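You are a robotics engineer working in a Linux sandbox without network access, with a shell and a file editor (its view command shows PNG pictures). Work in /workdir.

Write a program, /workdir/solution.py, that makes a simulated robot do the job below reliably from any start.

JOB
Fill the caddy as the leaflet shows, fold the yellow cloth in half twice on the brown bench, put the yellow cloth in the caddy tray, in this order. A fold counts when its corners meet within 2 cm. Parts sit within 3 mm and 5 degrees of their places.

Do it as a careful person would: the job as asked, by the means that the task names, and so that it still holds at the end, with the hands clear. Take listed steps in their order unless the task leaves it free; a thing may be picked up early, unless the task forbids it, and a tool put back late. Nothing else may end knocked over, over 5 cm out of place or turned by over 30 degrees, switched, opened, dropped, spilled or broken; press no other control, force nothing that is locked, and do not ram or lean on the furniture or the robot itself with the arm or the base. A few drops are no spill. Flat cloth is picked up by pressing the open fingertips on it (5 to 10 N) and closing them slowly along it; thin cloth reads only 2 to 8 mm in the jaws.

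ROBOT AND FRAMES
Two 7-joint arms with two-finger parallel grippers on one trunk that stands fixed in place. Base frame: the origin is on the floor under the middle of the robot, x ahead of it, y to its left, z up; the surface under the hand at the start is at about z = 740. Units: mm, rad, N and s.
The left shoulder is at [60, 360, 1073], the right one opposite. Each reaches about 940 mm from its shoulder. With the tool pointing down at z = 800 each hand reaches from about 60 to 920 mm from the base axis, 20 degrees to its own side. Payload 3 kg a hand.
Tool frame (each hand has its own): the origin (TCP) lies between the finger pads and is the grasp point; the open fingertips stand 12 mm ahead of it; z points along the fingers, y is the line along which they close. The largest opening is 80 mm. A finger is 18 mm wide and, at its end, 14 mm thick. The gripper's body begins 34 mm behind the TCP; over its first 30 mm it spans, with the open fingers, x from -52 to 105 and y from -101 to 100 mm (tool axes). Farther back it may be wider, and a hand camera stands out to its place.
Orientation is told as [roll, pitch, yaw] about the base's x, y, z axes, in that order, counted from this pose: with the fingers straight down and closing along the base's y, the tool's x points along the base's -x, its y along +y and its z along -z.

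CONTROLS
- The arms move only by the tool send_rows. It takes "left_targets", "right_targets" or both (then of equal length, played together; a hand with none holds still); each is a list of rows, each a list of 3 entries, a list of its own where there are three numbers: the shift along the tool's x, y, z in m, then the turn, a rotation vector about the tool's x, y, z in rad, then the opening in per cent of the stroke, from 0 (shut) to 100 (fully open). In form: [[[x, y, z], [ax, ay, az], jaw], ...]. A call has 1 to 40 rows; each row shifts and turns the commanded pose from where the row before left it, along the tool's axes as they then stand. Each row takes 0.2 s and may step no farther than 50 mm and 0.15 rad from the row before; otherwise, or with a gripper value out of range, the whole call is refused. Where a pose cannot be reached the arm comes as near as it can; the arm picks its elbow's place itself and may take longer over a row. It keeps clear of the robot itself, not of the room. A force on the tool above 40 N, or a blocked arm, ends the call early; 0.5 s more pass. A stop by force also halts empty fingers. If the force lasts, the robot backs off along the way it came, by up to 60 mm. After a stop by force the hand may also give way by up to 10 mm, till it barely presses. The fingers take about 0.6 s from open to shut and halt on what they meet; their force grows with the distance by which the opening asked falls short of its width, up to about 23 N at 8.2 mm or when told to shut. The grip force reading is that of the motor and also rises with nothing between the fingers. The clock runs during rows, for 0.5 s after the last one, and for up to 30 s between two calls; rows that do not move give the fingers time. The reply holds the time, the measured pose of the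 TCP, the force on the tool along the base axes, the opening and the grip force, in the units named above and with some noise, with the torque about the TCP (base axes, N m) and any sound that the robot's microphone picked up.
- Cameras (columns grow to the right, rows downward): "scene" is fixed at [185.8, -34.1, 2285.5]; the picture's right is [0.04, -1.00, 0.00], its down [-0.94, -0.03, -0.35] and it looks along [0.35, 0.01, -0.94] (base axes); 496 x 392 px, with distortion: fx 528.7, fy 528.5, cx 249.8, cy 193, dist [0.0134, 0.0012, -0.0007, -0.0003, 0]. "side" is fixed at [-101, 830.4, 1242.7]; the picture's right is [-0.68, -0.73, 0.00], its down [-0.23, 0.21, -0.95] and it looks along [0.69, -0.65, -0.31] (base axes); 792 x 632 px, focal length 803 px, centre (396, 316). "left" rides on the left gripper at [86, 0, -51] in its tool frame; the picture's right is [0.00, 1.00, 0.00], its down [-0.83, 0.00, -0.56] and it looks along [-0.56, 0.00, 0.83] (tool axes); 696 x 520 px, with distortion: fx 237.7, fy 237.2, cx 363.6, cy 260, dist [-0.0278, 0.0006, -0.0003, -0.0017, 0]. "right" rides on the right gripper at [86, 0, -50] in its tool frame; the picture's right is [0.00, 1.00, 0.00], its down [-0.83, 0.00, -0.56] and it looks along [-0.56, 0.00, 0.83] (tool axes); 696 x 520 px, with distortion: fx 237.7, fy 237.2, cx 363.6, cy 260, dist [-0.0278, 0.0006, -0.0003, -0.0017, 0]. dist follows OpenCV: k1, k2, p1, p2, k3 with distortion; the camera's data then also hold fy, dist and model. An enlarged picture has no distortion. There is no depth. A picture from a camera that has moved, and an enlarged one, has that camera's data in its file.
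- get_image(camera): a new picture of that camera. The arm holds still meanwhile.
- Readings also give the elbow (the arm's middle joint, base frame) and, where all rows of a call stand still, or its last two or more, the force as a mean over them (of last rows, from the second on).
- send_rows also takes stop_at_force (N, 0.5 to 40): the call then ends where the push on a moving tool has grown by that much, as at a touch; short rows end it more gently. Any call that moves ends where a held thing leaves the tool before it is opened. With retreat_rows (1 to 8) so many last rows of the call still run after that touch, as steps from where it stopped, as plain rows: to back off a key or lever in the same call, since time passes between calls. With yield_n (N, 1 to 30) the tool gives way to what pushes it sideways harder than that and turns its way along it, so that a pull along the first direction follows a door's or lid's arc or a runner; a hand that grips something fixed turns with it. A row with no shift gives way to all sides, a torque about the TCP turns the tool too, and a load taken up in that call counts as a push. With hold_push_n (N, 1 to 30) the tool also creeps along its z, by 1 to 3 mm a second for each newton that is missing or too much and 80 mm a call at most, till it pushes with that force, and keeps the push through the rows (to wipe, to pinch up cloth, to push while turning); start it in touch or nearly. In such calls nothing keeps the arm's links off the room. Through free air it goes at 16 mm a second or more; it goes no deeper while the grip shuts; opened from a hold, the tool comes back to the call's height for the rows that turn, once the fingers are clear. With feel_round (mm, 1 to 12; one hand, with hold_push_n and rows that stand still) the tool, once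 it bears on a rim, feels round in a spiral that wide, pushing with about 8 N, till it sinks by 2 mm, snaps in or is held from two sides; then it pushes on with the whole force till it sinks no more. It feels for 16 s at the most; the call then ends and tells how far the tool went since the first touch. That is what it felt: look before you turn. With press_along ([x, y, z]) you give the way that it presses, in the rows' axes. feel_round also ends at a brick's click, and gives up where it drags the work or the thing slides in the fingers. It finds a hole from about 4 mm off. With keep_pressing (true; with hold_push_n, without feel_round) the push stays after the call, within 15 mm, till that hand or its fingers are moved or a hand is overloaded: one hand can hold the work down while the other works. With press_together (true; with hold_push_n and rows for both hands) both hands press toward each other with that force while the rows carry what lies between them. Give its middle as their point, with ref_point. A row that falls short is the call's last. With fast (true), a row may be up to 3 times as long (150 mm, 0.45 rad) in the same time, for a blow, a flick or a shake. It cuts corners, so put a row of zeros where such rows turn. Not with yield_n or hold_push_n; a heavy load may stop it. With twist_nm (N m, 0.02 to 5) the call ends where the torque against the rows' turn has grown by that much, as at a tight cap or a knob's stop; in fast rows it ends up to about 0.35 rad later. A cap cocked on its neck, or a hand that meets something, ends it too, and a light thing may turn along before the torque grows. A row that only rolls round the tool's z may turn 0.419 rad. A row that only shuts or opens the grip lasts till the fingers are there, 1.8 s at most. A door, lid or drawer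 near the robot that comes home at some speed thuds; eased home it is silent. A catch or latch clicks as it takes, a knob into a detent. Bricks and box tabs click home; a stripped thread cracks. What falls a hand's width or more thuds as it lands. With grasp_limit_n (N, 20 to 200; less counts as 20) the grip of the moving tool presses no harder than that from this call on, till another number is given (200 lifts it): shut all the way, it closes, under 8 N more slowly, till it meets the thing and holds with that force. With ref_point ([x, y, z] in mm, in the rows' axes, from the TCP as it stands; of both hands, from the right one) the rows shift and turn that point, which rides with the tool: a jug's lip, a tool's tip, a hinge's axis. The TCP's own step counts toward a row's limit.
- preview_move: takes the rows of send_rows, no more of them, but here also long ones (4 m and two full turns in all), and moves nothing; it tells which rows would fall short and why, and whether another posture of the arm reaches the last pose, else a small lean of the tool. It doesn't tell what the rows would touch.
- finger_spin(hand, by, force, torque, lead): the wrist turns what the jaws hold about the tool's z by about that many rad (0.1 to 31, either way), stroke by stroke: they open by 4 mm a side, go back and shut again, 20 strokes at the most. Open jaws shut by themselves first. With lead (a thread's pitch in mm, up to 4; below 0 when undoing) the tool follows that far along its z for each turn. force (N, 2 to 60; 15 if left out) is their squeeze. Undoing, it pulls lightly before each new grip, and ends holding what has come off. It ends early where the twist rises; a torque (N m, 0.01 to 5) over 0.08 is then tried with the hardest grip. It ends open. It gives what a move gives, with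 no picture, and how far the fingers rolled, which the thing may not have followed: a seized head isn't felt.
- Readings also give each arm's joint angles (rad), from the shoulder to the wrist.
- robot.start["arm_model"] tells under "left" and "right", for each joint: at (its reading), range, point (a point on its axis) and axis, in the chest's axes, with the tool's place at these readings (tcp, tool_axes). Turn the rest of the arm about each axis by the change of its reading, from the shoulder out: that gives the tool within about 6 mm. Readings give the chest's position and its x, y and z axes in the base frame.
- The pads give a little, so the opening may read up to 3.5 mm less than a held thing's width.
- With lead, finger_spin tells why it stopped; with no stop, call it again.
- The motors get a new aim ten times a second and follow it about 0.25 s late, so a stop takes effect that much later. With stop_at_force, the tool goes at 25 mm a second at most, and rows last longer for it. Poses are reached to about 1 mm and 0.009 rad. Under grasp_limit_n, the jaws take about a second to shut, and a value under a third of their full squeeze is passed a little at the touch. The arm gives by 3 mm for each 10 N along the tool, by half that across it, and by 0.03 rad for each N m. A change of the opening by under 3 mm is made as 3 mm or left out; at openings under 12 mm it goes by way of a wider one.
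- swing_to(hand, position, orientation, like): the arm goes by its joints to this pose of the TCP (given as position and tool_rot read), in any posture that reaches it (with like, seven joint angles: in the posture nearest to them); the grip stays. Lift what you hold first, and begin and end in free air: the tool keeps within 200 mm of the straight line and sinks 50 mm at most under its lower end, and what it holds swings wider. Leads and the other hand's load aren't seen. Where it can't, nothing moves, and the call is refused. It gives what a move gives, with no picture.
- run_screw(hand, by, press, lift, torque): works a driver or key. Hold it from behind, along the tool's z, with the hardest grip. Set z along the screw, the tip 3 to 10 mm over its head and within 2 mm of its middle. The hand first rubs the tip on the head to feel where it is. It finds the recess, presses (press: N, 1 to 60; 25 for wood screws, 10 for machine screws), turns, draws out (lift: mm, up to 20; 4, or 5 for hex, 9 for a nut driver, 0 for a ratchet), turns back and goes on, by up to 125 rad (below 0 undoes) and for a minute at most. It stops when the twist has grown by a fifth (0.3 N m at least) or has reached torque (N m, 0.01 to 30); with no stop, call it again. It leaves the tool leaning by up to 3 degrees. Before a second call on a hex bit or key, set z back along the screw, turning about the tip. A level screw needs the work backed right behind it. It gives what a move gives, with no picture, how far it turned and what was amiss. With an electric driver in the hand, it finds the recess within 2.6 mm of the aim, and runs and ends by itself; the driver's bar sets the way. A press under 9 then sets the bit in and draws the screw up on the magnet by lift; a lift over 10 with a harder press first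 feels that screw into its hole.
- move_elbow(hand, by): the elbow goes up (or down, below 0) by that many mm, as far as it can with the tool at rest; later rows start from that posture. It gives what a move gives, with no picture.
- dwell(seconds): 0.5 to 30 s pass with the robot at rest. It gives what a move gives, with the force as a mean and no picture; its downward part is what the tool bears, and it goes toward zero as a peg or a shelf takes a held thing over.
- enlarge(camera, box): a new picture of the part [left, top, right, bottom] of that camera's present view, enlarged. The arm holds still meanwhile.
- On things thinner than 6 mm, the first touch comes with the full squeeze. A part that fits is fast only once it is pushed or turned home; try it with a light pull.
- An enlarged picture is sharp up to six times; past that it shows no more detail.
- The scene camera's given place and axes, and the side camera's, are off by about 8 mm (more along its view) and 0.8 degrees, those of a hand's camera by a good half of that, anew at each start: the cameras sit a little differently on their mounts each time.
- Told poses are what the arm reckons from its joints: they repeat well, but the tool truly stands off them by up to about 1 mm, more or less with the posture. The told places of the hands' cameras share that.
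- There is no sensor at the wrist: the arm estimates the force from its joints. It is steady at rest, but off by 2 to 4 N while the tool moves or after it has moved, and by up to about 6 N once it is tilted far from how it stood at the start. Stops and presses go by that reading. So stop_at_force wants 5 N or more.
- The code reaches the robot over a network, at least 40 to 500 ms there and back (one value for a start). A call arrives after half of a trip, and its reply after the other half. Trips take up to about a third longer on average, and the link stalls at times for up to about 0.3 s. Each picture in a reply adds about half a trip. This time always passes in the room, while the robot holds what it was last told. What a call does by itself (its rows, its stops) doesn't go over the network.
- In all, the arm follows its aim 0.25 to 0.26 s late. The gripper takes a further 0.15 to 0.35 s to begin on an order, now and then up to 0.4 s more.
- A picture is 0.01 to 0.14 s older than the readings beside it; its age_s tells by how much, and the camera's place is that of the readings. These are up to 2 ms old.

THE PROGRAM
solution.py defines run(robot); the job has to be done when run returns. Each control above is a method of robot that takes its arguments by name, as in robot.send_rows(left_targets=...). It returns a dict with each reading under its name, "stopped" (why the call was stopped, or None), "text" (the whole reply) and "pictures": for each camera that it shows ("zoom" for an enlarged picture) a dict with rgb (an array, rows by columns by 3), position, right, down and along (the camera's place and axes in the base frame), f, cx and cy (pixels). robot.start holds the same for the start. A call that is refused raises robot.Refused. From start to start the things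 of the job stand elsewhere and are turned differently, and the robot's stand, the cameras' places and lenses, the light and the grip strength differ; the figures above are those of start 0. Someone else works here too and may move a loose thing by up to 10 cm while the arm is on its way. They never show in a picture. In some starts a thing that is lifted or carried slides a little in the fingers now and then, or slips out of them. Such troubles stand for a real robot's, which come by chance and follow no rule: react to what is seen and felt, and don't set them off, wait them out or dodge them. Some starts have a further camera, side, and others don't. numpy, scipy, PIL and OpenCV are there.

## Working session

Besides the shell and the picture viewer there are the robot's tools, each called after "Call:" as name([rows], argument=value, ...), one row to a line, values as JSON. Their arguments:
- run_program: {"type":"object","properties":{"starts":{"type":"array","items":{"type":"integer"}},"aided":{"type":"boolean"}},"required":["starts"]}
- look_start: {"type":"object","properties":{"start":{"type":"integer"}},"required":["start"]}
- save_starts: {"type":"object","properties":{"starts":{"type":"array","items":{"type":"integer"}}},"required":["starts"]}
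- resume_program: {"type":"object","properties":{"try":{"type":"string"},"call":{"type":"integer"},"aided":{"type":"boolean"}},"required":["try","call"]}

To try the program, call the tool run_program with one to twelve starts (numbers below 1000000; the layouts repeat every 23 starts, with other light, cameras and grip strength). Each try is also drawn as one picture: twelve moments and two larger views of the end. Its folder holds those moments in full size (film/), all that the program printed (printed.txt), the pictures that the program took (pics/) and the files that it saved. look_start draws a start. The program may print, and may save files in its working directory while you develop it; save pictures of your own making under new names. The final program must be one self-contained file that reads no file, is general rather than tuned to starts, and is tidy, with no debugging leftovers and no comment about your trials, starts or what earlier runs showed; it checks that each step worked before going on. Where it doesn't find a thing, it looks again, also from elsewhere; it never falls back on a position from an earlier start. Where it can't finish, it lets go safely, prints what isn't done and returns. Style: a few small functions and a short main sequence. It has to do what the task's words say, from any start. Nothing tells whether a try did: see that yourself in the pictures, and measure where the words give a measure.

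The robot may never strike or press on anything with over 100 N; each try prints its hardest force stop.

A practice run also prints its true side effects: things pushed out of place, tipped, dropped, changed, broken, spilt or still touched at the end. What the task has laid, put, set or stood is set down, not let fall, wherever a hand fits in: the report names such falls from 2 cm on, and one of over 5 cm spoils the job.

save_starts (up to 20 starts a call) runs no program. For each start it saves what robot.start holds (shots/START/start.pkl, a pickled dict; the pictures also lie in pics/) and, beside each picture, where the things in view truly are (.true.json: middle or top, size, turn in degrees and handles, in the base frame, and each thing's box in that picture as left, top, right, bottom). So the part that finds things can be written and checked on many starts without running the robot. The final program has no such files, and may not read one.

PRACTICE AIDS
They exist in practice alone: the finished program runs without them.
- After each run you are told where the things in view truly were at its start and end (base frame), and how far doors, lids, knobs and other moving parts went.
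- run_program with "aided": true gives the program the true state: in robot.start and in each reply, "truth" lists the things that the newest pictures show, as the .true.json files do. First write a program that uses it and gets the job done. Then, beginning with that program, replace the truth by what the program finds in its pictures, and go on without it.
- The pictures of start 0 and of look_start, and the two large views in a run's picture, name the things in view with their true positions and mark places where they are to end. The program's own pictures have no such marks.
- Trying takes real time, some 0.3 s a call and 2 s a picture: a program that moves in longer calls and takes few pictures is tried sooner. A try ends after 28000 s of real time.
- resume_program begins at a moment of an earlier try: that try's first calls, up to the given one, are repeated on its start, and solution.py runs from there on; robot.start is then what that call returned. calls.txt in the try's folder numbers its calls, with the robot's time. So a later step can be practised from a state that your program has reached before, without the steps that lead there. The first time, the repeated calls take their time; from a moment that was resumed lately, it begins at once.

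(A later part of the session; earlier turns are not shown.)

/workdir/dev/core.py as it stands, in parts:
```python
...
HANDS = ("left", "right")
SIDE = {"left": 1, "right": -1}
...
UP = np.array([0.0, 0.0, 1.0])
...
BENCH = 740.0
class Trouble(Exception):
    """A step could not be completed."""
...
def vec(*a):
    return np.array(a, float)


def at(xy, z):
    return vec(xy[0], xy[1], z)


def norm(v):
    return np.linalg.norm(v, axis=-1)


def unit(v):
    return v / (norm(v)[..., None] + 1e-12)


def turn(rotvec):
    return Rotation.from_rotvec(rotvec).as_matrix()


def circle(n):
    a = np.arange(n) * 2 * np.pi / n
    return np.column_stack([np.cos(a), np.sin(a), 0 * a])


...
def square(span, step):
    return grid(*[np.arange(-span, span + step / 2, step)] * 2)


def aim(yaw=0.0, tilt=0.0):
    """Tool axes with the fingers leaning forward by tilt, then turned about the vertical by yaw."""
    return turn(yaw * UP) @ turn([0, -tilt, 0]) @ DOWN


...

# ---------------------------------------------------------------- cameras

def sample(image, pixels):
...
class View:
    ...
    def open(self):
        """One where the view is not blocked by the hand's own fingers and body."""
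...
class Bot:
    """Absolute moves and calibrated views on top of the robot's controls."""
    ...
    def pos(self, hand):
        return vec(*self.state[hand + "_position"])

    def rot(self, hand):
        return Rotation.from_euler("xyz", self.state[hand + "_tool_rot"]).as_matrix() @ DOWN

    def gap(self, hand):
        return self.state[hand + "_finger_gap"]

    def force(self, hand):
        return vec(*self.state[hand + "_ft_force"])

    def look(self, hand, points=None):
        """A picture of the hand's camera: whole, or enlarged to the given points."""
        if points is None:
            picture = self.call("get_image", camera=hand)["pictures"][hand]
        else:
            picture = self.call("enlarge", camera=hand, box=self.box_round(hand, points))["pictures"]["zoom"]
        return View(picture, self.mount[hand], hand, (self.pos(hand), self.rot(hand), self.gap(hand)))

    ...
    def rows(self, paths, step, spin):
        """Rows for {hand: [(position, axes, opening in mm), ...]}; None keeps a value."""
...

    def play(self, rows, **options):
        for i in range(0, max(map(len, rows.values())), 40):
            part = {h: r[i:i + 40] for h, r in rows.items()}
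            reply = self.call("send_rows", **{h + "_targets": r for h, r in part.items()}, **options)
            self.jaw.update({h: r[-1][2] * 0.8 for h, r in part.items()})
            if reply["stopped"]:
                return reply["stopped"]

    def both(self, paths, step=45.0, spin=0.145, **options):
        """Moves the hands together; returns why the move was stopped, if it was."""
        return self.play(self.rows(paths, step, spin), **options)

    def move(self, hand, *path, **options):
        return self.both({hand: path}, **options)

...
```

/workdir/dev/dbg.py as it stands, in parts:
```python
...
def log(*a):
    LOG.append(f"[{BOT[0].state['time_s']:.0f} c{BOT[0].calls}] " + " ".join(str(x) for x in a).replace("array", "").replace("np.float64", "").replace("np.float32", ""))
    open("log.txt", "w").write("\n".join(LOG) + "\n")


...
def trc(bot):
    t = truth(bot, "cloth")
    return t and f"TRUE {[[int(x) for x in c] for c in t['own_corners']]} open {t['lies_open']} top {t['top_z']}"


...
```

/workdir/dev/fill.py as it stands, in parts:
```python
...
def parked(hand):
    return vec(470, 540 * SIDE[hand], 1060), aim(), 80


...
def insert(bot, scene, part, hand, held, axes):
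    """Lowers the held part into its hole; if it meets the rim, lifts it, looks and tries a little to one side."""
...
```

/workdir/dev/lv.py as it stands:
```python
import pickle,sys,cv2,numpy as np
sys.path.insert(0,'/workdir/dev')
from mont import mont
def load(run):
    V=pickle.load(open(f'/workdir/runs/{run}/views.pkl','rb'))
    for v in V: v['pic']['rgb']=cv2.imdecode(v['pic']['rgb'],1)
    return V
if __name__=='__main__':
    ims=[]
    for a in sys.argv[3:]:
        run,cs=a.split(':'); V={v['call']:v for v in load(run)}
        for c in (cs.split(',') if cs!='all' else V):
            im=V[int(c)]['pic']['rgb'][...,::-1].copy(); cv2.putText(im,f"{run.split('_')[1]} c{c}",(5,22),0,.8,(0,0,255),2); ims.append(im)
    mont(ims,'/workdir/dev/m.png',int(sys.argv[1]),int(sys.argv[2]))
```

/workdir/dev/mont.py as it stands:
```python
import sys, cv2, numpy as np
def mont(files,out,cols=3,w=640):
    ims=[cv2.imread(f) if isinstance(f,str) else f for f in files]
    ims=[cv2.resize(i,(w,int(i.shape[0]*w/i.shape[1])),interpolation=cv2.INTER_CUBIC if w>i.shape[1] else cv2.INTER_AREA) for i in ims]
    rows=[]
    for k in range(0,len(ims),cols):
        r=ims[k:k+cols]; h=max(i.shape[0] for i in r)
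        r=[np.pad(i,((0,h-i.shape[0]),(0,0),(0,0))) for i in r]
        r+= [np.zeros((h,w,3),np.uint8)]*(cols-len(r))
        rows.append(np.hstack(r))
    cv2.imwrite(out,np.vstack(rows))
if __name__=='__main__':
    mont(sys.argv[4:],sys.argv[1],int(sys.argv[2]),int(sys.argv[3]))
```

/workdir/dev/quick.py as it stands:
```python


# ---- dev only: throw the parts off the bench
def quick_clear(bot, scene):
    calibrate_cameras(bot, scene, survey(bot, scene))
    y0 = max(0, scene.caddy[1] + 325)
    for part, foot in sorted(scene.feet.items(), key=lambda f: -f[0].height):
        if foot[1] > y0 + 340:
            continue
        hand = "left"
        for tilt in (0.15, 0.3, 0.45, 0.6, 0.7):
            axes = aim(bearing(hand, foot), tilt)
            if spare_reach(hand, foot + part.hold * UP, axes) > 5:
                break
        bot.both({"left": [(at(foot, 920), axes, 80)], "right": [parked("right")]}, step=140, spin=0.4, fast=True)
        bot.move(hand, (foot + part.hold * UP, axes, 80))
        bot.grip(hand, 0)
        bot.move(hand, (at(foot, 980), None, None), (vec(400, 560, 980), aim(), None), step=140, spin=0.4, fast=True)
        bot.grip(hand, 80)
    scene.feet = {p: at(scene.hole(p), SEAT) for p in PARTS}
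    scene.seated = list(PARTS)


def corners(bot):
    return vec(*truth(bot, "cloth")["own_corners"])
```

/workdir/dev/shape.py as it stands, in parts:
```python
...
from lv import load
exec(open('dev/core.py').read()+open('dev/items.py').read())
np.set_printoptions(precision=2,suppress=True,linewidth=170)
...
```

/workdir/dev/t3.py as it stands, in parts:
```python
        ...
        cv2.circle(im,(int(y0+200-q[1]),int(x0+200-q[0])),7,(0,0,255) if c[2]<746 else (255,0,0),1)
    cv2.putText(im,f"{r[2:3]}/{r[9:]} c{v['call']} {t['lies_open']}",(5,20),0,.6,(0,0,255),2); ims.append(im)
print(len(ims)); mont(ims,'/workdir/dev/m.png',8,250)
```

Call:
resume_program(try="runs/009_start9", call=53, aided=true)

```text
start 9: the program ran to its end; ended at 235 s after 76 calls; force stops 0; side effects: ck pen on the floor; ck filler on the floor; ck graphite on the floor; picture: runs/010_start9/film.png
truly, at the start (base frame, mm): door oil bottle middle [800.0, 435.0, 790.0], turned 40.0 degrees; round wax brush middle [848.0, 355.0, 800.0], turned -79.0 degrees; touch-up pen middle [748.0, 219.0, 796.0], turned -56.0 degrees; small wax tin middle [639.0, 415.0, 761.0], turned -4.0 degrees; filler stick middle [636.0, 116.0, 779.0], turned 147.0 degrees; lock graphite puffer middle [625.0, 224.0, 788.0], turned -115.0 degrees; yellow cloth middle [830.0, 56.0, 766.0], its own corners [[778.0, 51.0, 743.0], [857.0, -56.0, 741.0], [784.0, -4.0, 782.0], [820.0, 205.0, 762.0]], 21% lying open; brown bench top [871.0, -50.0, 740.0], turned -90.0 degrees; caddy tray top [790.0, -370.0, 748.0], turned -90.0 degrees; plywood caddy middle [730.0, -370.0, 762.0], turned -90.0 degrees
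truly, at the end (base frame, mm): door oil bottle middle [800.0, 435.0, 790.0], turned 40.0 degrees; round wax brush middle [848.0, 355.0, 800.0], turned -79.0 degrees; touch-up pen middle [440.0, 529.0, 8.0], turned 88.0 degrees; small wax tin middle [639.0, 415.0, 761.0], turned -4.0 degrees; filler stick middle [173.0, 506.0, 14.0], turned -139.0 degrees; lock graphite puffer middle [215.0, 606.0, 12.0], turned -101.0 degrees; yellow cloth middle [654.0, 3.0, 744.0], its own corners [[521.0, -148.0, 741.0], [830.0, -103.0, 741.0], [768.0, -16.0, 742.0], [495.0, 83.0, 742.0]], 73% lying open; brown bench top [871.0, -50.0, 740.0], turned -90.0 degrees; caddy tray top [790.0, -370.0, 748.0], turned -90.0 degrees; plywood caddy middle [730.0, -370.0, 762.0], turned -90.0 degrees
```

```bash
cd /workdir; cut -c1-200 runs/010_start9/log.txt; python3 - <<'EOF'
import sys; sys.path.insert(0,'dev')
from lv import *
ims=[]
for v in load('010_start9')[1:]:
    im=v['pic']['rgb'][::-1,::-1,::-1].copy(); cv2.putText(im,f"c{v['call']}",(5,40),0,1.5,(0,0,255),3); ims.append(im)
mont(ims,'dev/m.png',6,330)
EOF
```

```text
[105 c3] TRUE [[518, -128, 741], [829, -87, 741], [770, 7, 742], [500, 107, 746]] open 0.73 top 771.0
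[119 c10] TRIAL inner w 16 F 7 n 3 roll 0.0 z 753.8 753.6 gap 0.0 0.0 False
[131 c18] TRIAL inner w 24 F 7 n 3 roll 0.0 z 754.5 754.0 gap 0.0 0.0 False
[146 c26] TRIAL inner w 34 F 7 n 1 roll 0.0 z 753.8 753.6 gap 0.0 0.0 False
[159 c34] TRIAL hem on w 24 F 7 n 3 roll 0.0 z 755.6 755.5 gap 0.0 0.0 False
[170 c42] TRIAL hem off roll w 28 F 7 n 3 roll 0.08 z 755.7 754.7 gap 0.0 0.0 False
[182 c50] TRIAL hem off roll w 28 F 7 n 3 roll -0.08 z 755.8 754.7 gap 0.0 0.0 False
[194 c58] TRIAL edge w 26 F 7 n 3 roll 0.0 z 754.1 753.7 gap 1.9 1.8 False
[213 c66] TRIAL across w 26 F 7 n 3 roll 0.0 z 756.0 755.9 gap 0.0 0.0 [9. 6. 0.]
[216 c68]    back [9. 6. 0.]
[231 c74] TRIAL edge corner w 26 F 7 n 3 roll 0.0 z 754.5 754.2 gap 0.0 0.0 [-2.  1.  0.]
[234 c76]    back [-2.  1.  0.]
[234 c76] real 275
```

View /workdir/dev/m.png

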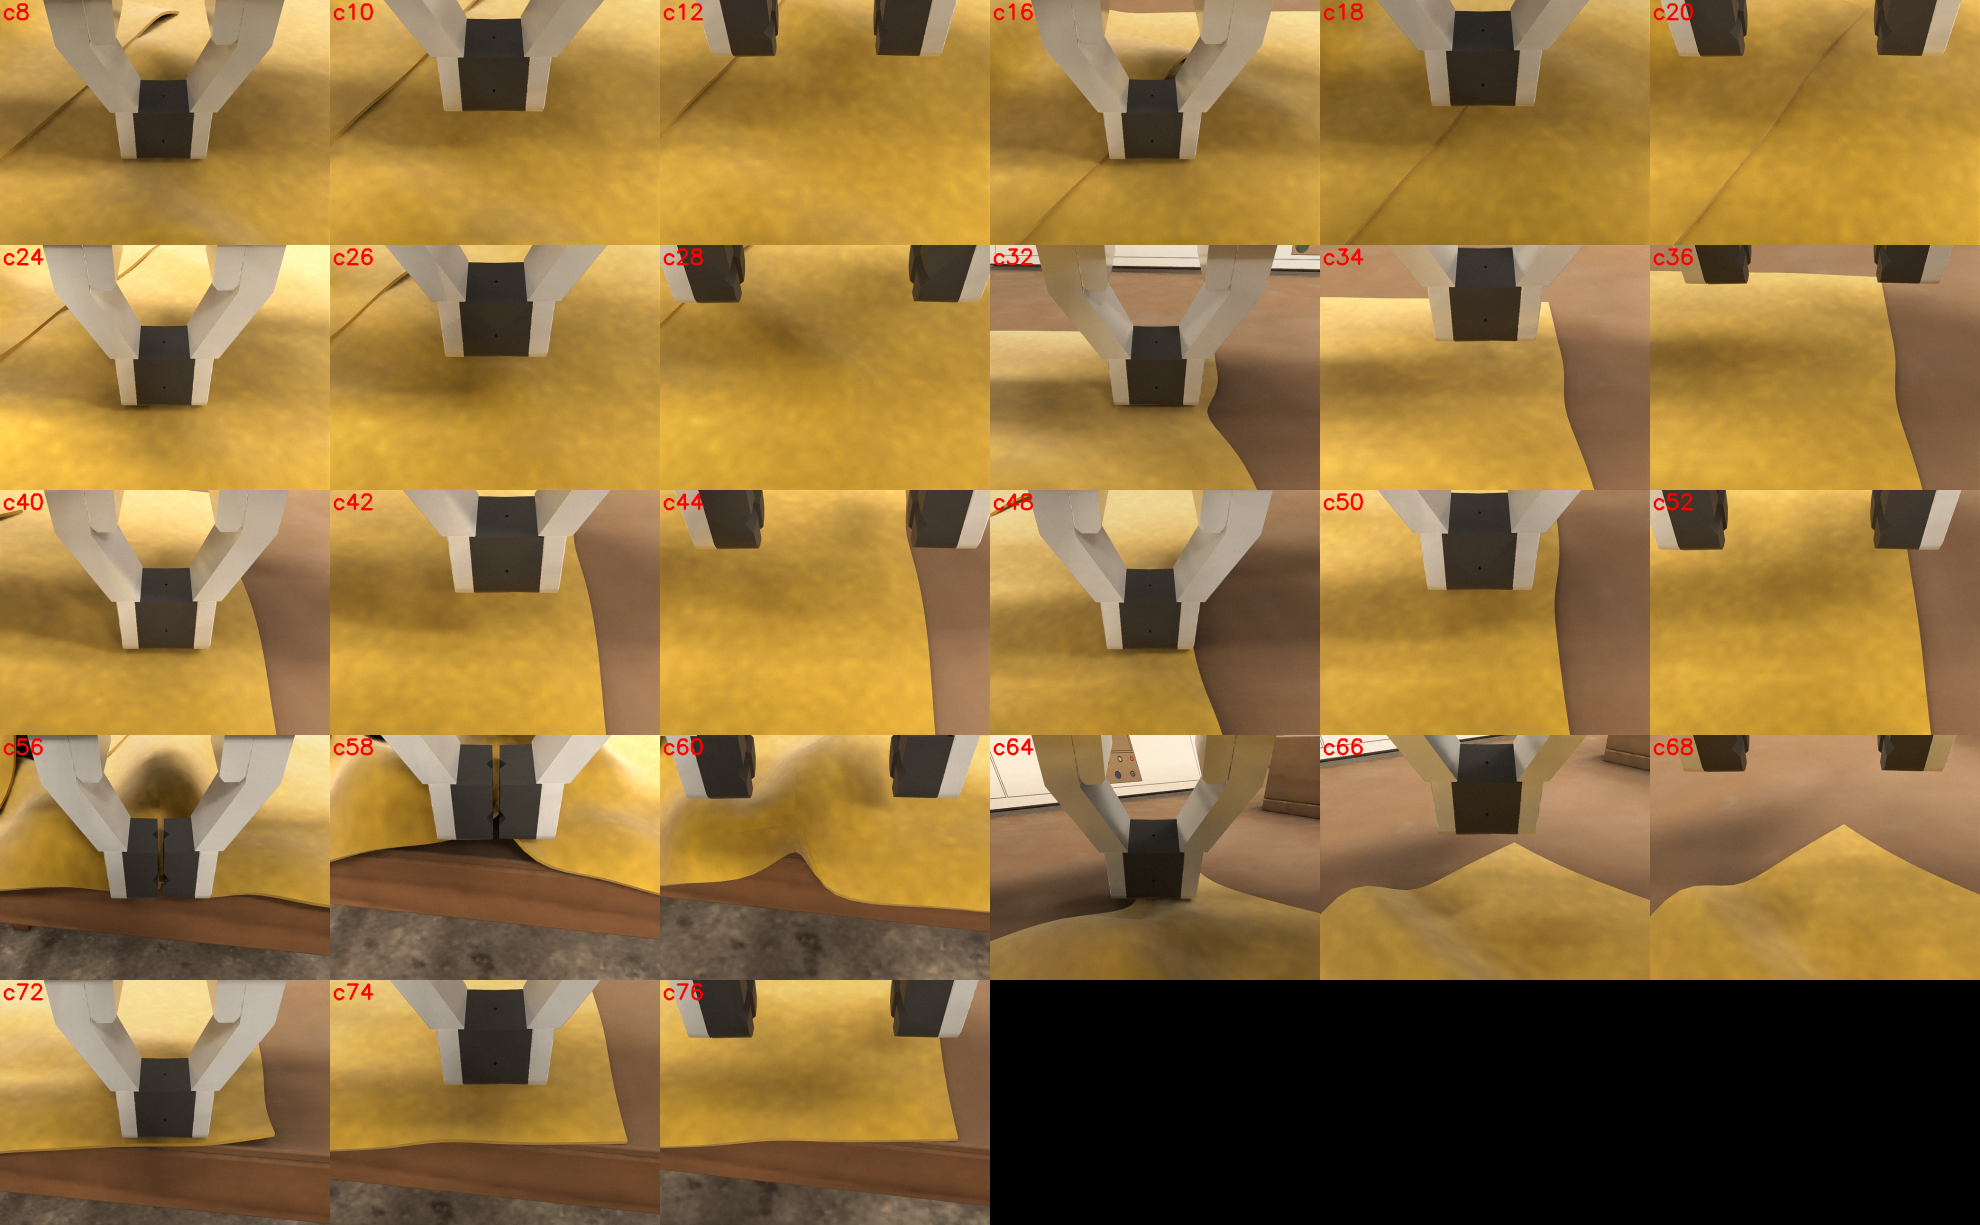

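```bash
cd /workdir && python3 - <<'EOF'
s=open('dev/core.py').read()
s=s.replace('''# ---------------------------------------------------------------- cameras
''','''# Balls (x, y, z, radius) that fill a hand and its wrist, in tool axes.
HAND_BALLS = vec((0, 0, -8, 22), *[(0, y, -66, 42) for y in (-66, -33, 0, 33, 66)], (60, 0, -75, 35), (100, 0, -75, 38),
                 *[(0, 0, z, 58) for z in (-130, -180, -230)])


def room_between(one, another):
    """The distance between two hands, each given as (position, axes)."""
    a, b = (position + HAND_BALLS[:, :3] @ axes.T for position, axes in (one, another))
    return (norm(a[:, None] - b) - HAND_BALLS[:, 3] - HAND_BALLS[:, 3:]).min()


# ---------------------------------------------------------------- cameras
''')
s=s.replace('''    def play(self, rows, **options):
''','''    def check(self, rows):
        """Refuses rows that would bring the hands together."""
        poses = {h: (self.pos(h), self.rot(h)) for h in HANDS}
        least = min(room_between(*poses.values()) - 2, 10)
        for step in zip(*rows.values()):
            for h, (shift, spin, _) in zip(rows, step):
                poses[h] = poses[h][0] + poses[h][1] @ shift * 1000, poses[h][1] @ turn(spin)
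            if room_between(*poses.values()) < least:
                raise Trouble("the hands would meet")

    def play(self, rows, **options):
        self.check(rows)
''')
open('dev/core.py','w').write(s)
EOF
cat > dev/c4.py <<'EOF'

L = 312.0


def press(bot, h, p, axes, w, push=7, steps=4):
    bot.move(h, (at(p, BENCH - 3) - 12 * axes[:, 2], axes, None), step=3, stop_at_force=5)
    bot.play({h: [[[0, 0, 0], [0, 0, 0], o / 0.8] for o in np.linspace(w, 0, steps + 1)]}, hold_push_n=push, press_along=(axes.T @ -UP).tolist())


def trial(bot, hand, name, p, close, w, push=7, steps=4):
    axes = aim(np.arctan2(-close[0], close[1]) % np.pi, 0)
    bot.move(hand, (at(bot.pos(hand), max(bot.pos(hand)[2], 790)), None, None), (at(p, 790), axes, w), (at(p, BENCH + 18), axes, w))
    press(bot, hand, p, axes, w, push, steps)
    g, low = bot.gap(hand), bot.pos(hand)
    bot.move(hand, (low + 22 * UP, None, None), step=11)
    bot.look(hand, at(p, 755) + 55 * circle(8))
    log("TRIAL", name, "w", w, "F", push, "n", steps, "z", low[2], "gap", g, bot.gap(hand))
    bot.move(hand, (low, None, None), step=11)
    bot.play({hand: [[[0, 0, 0], [0, 0, 0], o / 0.8] for o in (w / 2, w + 6)]})
    bot.move(hand, (low + 35 * UP, None, None))
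    bot.look(hand, at(p, 755) + 55 * circle(8))


def top(bot, y0, name):
    bot.both({"left": [(at(bot.pos("left"), max(bot.pos("left")[2], 880)), None, None)] + [(vec(700, y0 + 40, 1080), aim(), 80)] * 2,
              "right": [(at(bot.pos("right"), max(bot.pos("right")[2], 880)), None, None)] + [(vec(560, y0 - 330, 1060), aim(), 80)] * 2})
    bot.look("left", vec(690, y0, BENCH) + square(200, 400))
    log("TOP", name, trc(bot))
    return corners(bot)


def pair(middle, heading, span, z, tilt=0.25, roll=0.0):
    """Both hands' poses; heading is the way 'forward' at right angles to the line between the hands."""
    left = turn(heading * UP)[:, 1]
    return {h: (at(middle + SIDE[h] * span / 2 * left, z), turn(-roll * left) @ aim(heading - SIDE[h] * np.pi / 2, tilt), None) for h in HANDS}


def follow(bot, poses, **o):
    return bot.both({h: [p[h] for p in poses] for h in HANDS}, **o)


def take_edge(bot, c, i, j, w):
    """i: the left hand's corner"""
    u = unit(at(c[i] - c[j], 0))
    heading = np.arctan2(-u[0], u[1])
    fwd = turn(heading * UP)[:, 0]
    v = fwd * np.sign(fwd @ (c.mean(0) - c[i]))
    middle, span = (c[i] + c[j]) / 2 + (w / 2 + 9) * v, norm(c[i] - c[j]) - 18
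    hi, lo = pair(middle, heading, span, 860), pair(middle, heading, span, BENCH + 21)
    bot.both({h: [(hi[h][0], hi[h][1], w), lo[h]] for h in HANDS})
    for h in HANDS:
        press(bot, h, lo[h][0] + 12 * lo[h][1][:, 2], lo[h][1], w)
    log("taken", bot.gap("left"), bot.gap("right"), trc(bot))
    return middle, heading, span


def run(robot):
    bot = Bot(robot)
    bot.look("left")
    c = corners(bot)
    right = np.argsort(c[:, 1])[:2]
    near, far = sorted(right, key=lambda k: c[k, 0])
    u = unit(at(c[far] - c[near], 0))
    v = np.cross(UP, u)
    o = c[near]
    bot.both({"left": [parked("left")], "right": [(vec(600, o[1], 900), aim(), 80)]})
    h = "right"
    for s, w, f, n in ((110, 36, 7, 4), (200, 44, 7, 4), (150, 36, 10, 8), (110, 52, 7, 1)):
        trial(bot, h, "edge", o + s * u + 8 * v, u, w, f, n)
    y0, w = 10, 56
    bot.look(h)
    c = corners(bot)
    middle, heading, span = take_edge(bot, c, near, far, w)
    H = L - w - 9
    up = BENCH + 15 + H
    follow(bot, [pair(middle, heading, span - 4, 900)] + [pair(vec(545, y0, 0), 0, span - 4, up + 25)] * 4, step=30)
    log("hang", bot.gap("left"), bot.gap("right"), trc(bot))
    bot.look("left")
    follow(bot, [pair(vec(545 + d, y0, 0), 0, span - 4, up - e, roll=r) for d, e, r in ((0, 5, 0), (190, 180, 0.2), (H + 5, H - 8, 0.3))], step=22)
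    bot.both({h: [(None, None, 60)] * 3 for h in HANDS})
    c = top(bot, y0, "flat")
    nears = np.argsort(c[:, 0])[:2]
    i, j = sorted(nears, key=lambda k: -c[k, 1])
    middle, heading, span = take_edge(bot, c, i, j, w)
    follow(bot, [pair(middle + [100, 0, 0], heading, span - 4, 900)] + [pair(vec(600, y0, 0), 0, span - 4, up + 25)] * 4, step=30)
    log("hang", bot.gap("left"), bot.gap("right"), trc(bot))
    follow(bot, [pair(vec(560 + d, y0, 0), 0, span - 4, up - e) for d, e in ((0, 5), (205, 185))], step=22)
    c = corners(bot)
    log("lower half", trc(bot))
    bot.look("left")
    bottom = [k for k in range(4) if k not in (i, j)]
    i2, j2 = sorted(bottom, key=lambda k: -c[k, 1])
    u = unit(at(c[i2] - c[j2], 0))
    heading = np.arctan2(-u[0], u[1])
    fwd, edge = turn(heading * UP)[:, 0], c[bottom].mean(0)
    follow(bot, [pair(edge + d * fwd, heading, span - 4, BENCH + 15 + z) for d, z in ((140, 85), (85, 50), (w + 9, 4))], step=15)
    log("down", trc(bot))
    bot.look("left")
    for k in range(1, 5):
        o = (w + 4) * k / 4
        p = pair(edge + (w + 9 - o / 2) * fwd, heading, span - 4, BENCH + 15 + 2.5)
        bot.both({h: [(p[h][0], p[h][1], o)] for h in HANDS})
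    log("spread", bot.force("left"), bot.force("right"), trc(bot))
    bot.look("left")
    top(bot, y0, "fold")
EOF
cat dev/core.py dev/items.py dev/fill.py dev/quick.py dev/c4.py dev/dbg.py > solution.py; python3 -c "import ast;ast.parse(open('solution.py').read())"
```

```text
(no output)
```

Call:
resume_program(try="runs/009_start9", call=53, aided=true)

```text
start 9: the program ran to its end; ended at 260 s after 70 calls; force stops 0; side effects: ck pen on the floor; ck filler on the floor; ck graphite on the floor; picture: runs/011_start9/film.png
truly, at the start (base frame, mm): door oil bottle middle [800.0, 435.0, 790.0], turned 40.0 degrees; round wax brush middle [848.0, 355.0, 800.0], turned -79.0 degrees; touch-up pen middle [748.0, 219.0, 796.0], turned -56.0 degrees; small wax tin middle [639.0, 415.0, 761.0], turned -4.0 degrees; filler stick middle [636.0, 116.0, 779.0], turned 147.0 degrees; lock graphite puffer middle [625.0, 224.0, 788.0], turned -115.0 degrees; yellow cloth middle [830.0, 56.0, 766.0], its own corners [[778.0, 51.0, 743.0], [857.0, -56.0, 741.0], [784.0, -4.0, 782.0], [820.0, 205.0, 762.0]], 21% lying open; brown bench top [871.0, -50.0, 740.0], turned -90.0 degrees; caddy tray top [790.0, -370.0, 748.0], turned -90.0 degrees; plywood caddy middle [730.0, -370.0, 762.0], turned -90.0 degrees
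truly, at the end (base frame, mm): door oil bottle middle [800.0, 435.0, 790.0], turned 40.0 degrees; round wax brush middle [848.0, 355.0, 800.0], turned -79.0 degrees; touch-up pen middle [440.0, 529.0, 8.0], turned 88.0 degrees; small wax tin middle [639.0, 415.0, 761.0], turned -4.0 degrees; filler stick middle [173.0, 506.0, 14.0], turned -139.0 degrees; lock graphite puffer middle [215.0, 606.0, 12.0], turned -101.0 degrees; yellow cloth middle [736.0, -31.0, 757.0], its own corners [[693.0, 5.0, 741.0], [674.0, -74.0, 755.0], [687.0, -15.0, 748.0], [747.0, 54.0, 741.0]], 17% lying open; brown bench top [871.0, -50.0, 740.0], turned -90.0 degrees; caddy tray top [790.0, -370.0, 748.0], turned -90.0 degrees; plywood caddy middle [730.0, -370.0, 762.0], turned -90.0 degrees
```

```bash
cd /workdir && cat runs/011_start9/log.txt | cut -c1-260 | head -80; ls runs/011_start9; cat dev/c4.py
```

```text
[124 c9] TRIAL edge w 36 F 7 n 4 z 753.8 gap 0.0 0.0
[142 c18] TRIAL edge w 44 F 7 n 4 z 754.0 gap 1.3 0.0
[156 c27] TRIAL edge w 36 F 10 n 8 z 753.9 gap 2.5 2.5
[172 c36] TRIAL edge w 52 F 7 n 1 z 753.9 gap 3.2 3.1
[201 c47] taken 2.5 0.0 TRUE [[525, -112, 740], [809, -117, 741], [761, -19, 742], [495, 74, 742]] open 0.67 top 768.0
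[202 c48] hang 2.5 0.0 TRUE [[521, -103, 748], [810, -117, 741], [762, -19, 742], [494, 71, 742]] open 0.67 top 784.0
[216 c53] TOP flat TRUE [[770, 157, 744], [597, 41, 769], [644, 51, 746], [580, 173, 741]] open 0.24 top 795.0
[236 c58] taken 1.9 4.7 TRUE [[770, 121, 743], [621, 49, 742], [628, 48, 742], [604, 174, 740]] open 0.2 top 800.0
[240 c59] hang 1.8 4.5 TRUE [[659, 3, 830], [595, -49, 1008], [617, 10, 840], [601, 70, 995]] open 0.11 top 1043.0
[244 c60] lower half TRUE [[669, 10, 741], [760, -49, 802], [663, -7, 757], [763, 69, 785]] open 0.15 top 832.0
[247 c62] down TRUE [[697, 1, 753], [773, -90, 818], [697, -5, 759], [800, 29, 801]] open 0.14 top 851.0
[255 c67] spread [ 1.4 -0.5 -2.6] [-1.2  1.   2.5] TRUE [[693, 5, 741], [682, -71, 750], [687, -16, 748], [745, 34, 755]] open 0.14 top 800.0
[260 c70] TOP fold TRUE [[693, 5, 741], [674, -74, 755], [687, -15, 748], [747, 54, 741]] open 0.17 top 795.0
[260 c70] real 394
calls.txt
film
film.png
log.txt
pics
printed.txt
solution.py
views.pkl

L = 312.0


def press(bot, h, p, axes, w, push=7, steps=4):
    bot.move(h, (at(p, BENCH - 3) - 12 * axes[:, 2], axes, None), step=3, stop_at_force=5)
    bot.play({h: [[[0, 0, 0], [0, 0, 0], o / 0.8] for o in np.linspace(w, 0, steps + 1)]}, hold_push_n=push, press_along=(axes.T @ -UP).tolist())


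def trial(bot, hand, name, p, close, w, push=7, steps=4):
    axes = aim(np.arctan2(-close[0], close[1]) % np.pi, 0)
    bot.move(hand, (at(bot.pos(hand), max(bot.pos(hand)[2], 790)), None, None), (at(p, 790), axes, w), (at(p, BENCH + 18), axes, w))
    press(bot, hand, p, axes, w, push, steps)
    g, low = bot.gap(hand), bot.pos(hand)
    bot.move(hand, (low + 22 * UP, None, None), step=11)
    bot.look(hand, at(p, 755) + 55 * circle(8))
    log("TRIAL", name, "w", w, "F", push, "n", steps, "z", low[2], "gap", g, bot.gap(hand))
    bot.move(hand, (low, None, None), step=11)
    bot.play({hand: [[[0, 0, 0], [0, 0, 0], o / 0.8] for o in (w / 2, w + 6)]})
    bot.move(hand, (low + 35 * UP, None, None))
    bot.look(hand, at(p, 755) + 55 * circle(8))


def top(bot, y0, name):
    bot.both({"left": [(at(bot.pos("left"), max(bot.pos("left")[2], 880)), None, None)] + [(vec(700, y0 + 40, 1080), aim(), 80)] * 2,
              "right": [(at(bot.pos("right"), max(bot.pos("right")[2], 880)), None, None)] + [(vec(560, y0 - 330, 1060), aim(), 80)] * 2})
    bot.look("left", vec(690, y0, BENCH) + square(200, 400))
    log("TOP", name, trc(bot))
    return corners(bot)


def pair(middle, heading, span, z, tilt=0.25, roll=0.0):
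    """Both hands' poses; heading is the way 'forward' at right angles to the line between the hands."""
    left = turn(heading * UP)[:, 1]
    return {h: (at(middle + SIDE[h] * span / 2 * left, z), turn(-roll * left) @ aim(heading - SIDE[h] * np.pi / 2, tilt), None) for h in HANDS}


def follow(bot, poses, **o):
    return bot.both({h: [p[h] for p in poses] for h in HANDS}, **o)


def take_edge(bot, c, i, j, w):
    """i: the left hand's corner"""
    u = unit(at(c[i] - c[j], 0))
    heading = np.arctan2(-u[0], u[1])
    fwd = turn(heading * UP)[:, 0]
    v = fwd * np.sign(fwd @ (c.mean(0) - c[i]))
    middle, span = (c[i] + c[j]) / 2 + (w / 2 + 9) * v, norm(c[i] - c[j]) - 18
    hi, lo = pair(middle, heading, span, 860), pair(middle, heading, span, BENCH + 21)
    bot.both({h: [(hi[h][0], hi[h][1], w), lo[h]] for h in HANDS})
    for h in HANDS:
        press(bot, h, lo[h][0] + 12 * lo[h][1][:, 2], lo[h][1], w)
    log("taken", bot.gap("left"), bot.gap("right"), trc(bot))
    return middle, heading, span


def run(robot):
    bot = Bot(robot)
    bot.look("left")
    c = corners(bot)
    right = np.argsort(c[:, 1])[:2]
    near, far = sorted(right, key=lambda k: c[k, 0])
    u = unit(at(c[far] - c[near], 0))
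    v = np.cross(UP, u)
    o = c[near]
    bot.both({"left": [parked("left")], "right": [(vec(600, o[1], 900), aim(), 80)]})
    h = "right"
    for s, w, f, n in ((110, 36, 7, 4), (200, 44, 7, 4), (150, 36, 10, 8), (110, 52, 7, 1)):
        trial(bot, h, "edge", o + s * u + 8 * v, u, w, f, n)
    y0, w = 10, 56
    bot.look(h)
    c = corners(bot)
    middle, heading, span = take_edge(bot, c, near, far, w)
    H = L - w - 9
    up = BENCH + 15 + H
    follow(bot, [pair(middle, heading, span - 4, 900)] + [pair(vec(545, y0, 0), 0, span - 4, up + 25)] * 4, step=30)
    log("hang", bot.gap("left"), bot.gap("right"), trc(bot))
    bot.look("left")
    follow(bot, [pair(vec(545 + d, y0, 0), 0, span - 4, up - e, roll=r) for d, e, r in ((0, 5, 0), (190, 180, 0.2), (H + 5, H - 8, 0.3))], step=22)
    bot.both({h: [(None, None, 60)] * 3 for h in HANDS})
    c = top(bot, y0, "flat")
    nears = np.argsort(c[:, 0])[:2]
    i, j = sorted(nears, key=lambda k: -c[k, 1])
    middle, heading, span = take_edge(bot, c, i, j, w)
    follow(bot, [pair(middle + [100, 0, 0], heading, span - 4, 900)] + [pair(vec(600, y0, 0), 0, span - 4, up + 25)] * 4, step=30)
    log("hang", bot.gap("left"), bot.gap("right"), trc(bot))
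    follow(bot, [pair(vec(560 + d, y0, 0), 0, span - 4, up - e) for d, e in ((0, 5), (205, 185))], step=22)
    c = corners(bot)
    log("lower half", trc(bot))
    bot.look("left")
    bottom = [k for k in range(4) if k not in (i, j)]
    i2, j2 = sorted(bottom, key=lambda k: -c[k, 1])
    u = unit(at(c[i2] - c[j2], 0))
    heading = np.arctan2(-u[0], u[1])
    fwd, edge = turn(heading * UP)[:, 0], c[bottom].mean(0)
    follow(bot, [pair(edge + d * fwd, heading, span - 4, BENCH + 15 + z) for d, z in ((140, 85), (85, 50), (w + 9, 4))], step=15)
    log("down", trc(bot))
    bot.look("left")
    for k in range(1, 5):
        o = (w + 4) * k / 4
        p = pair(edge + (w + 9 - o / 2) * fwd, heading, span - 4, BENCH + 15 + 2.5)
        bot.both({h: [(p[h][0], p[h][1], o)] for h in HANDS})
    log("spread", bot.force("left"), bot.force("right"), trc(bot))
    bot.look("left")
    top(bot, y0, "fold")
```

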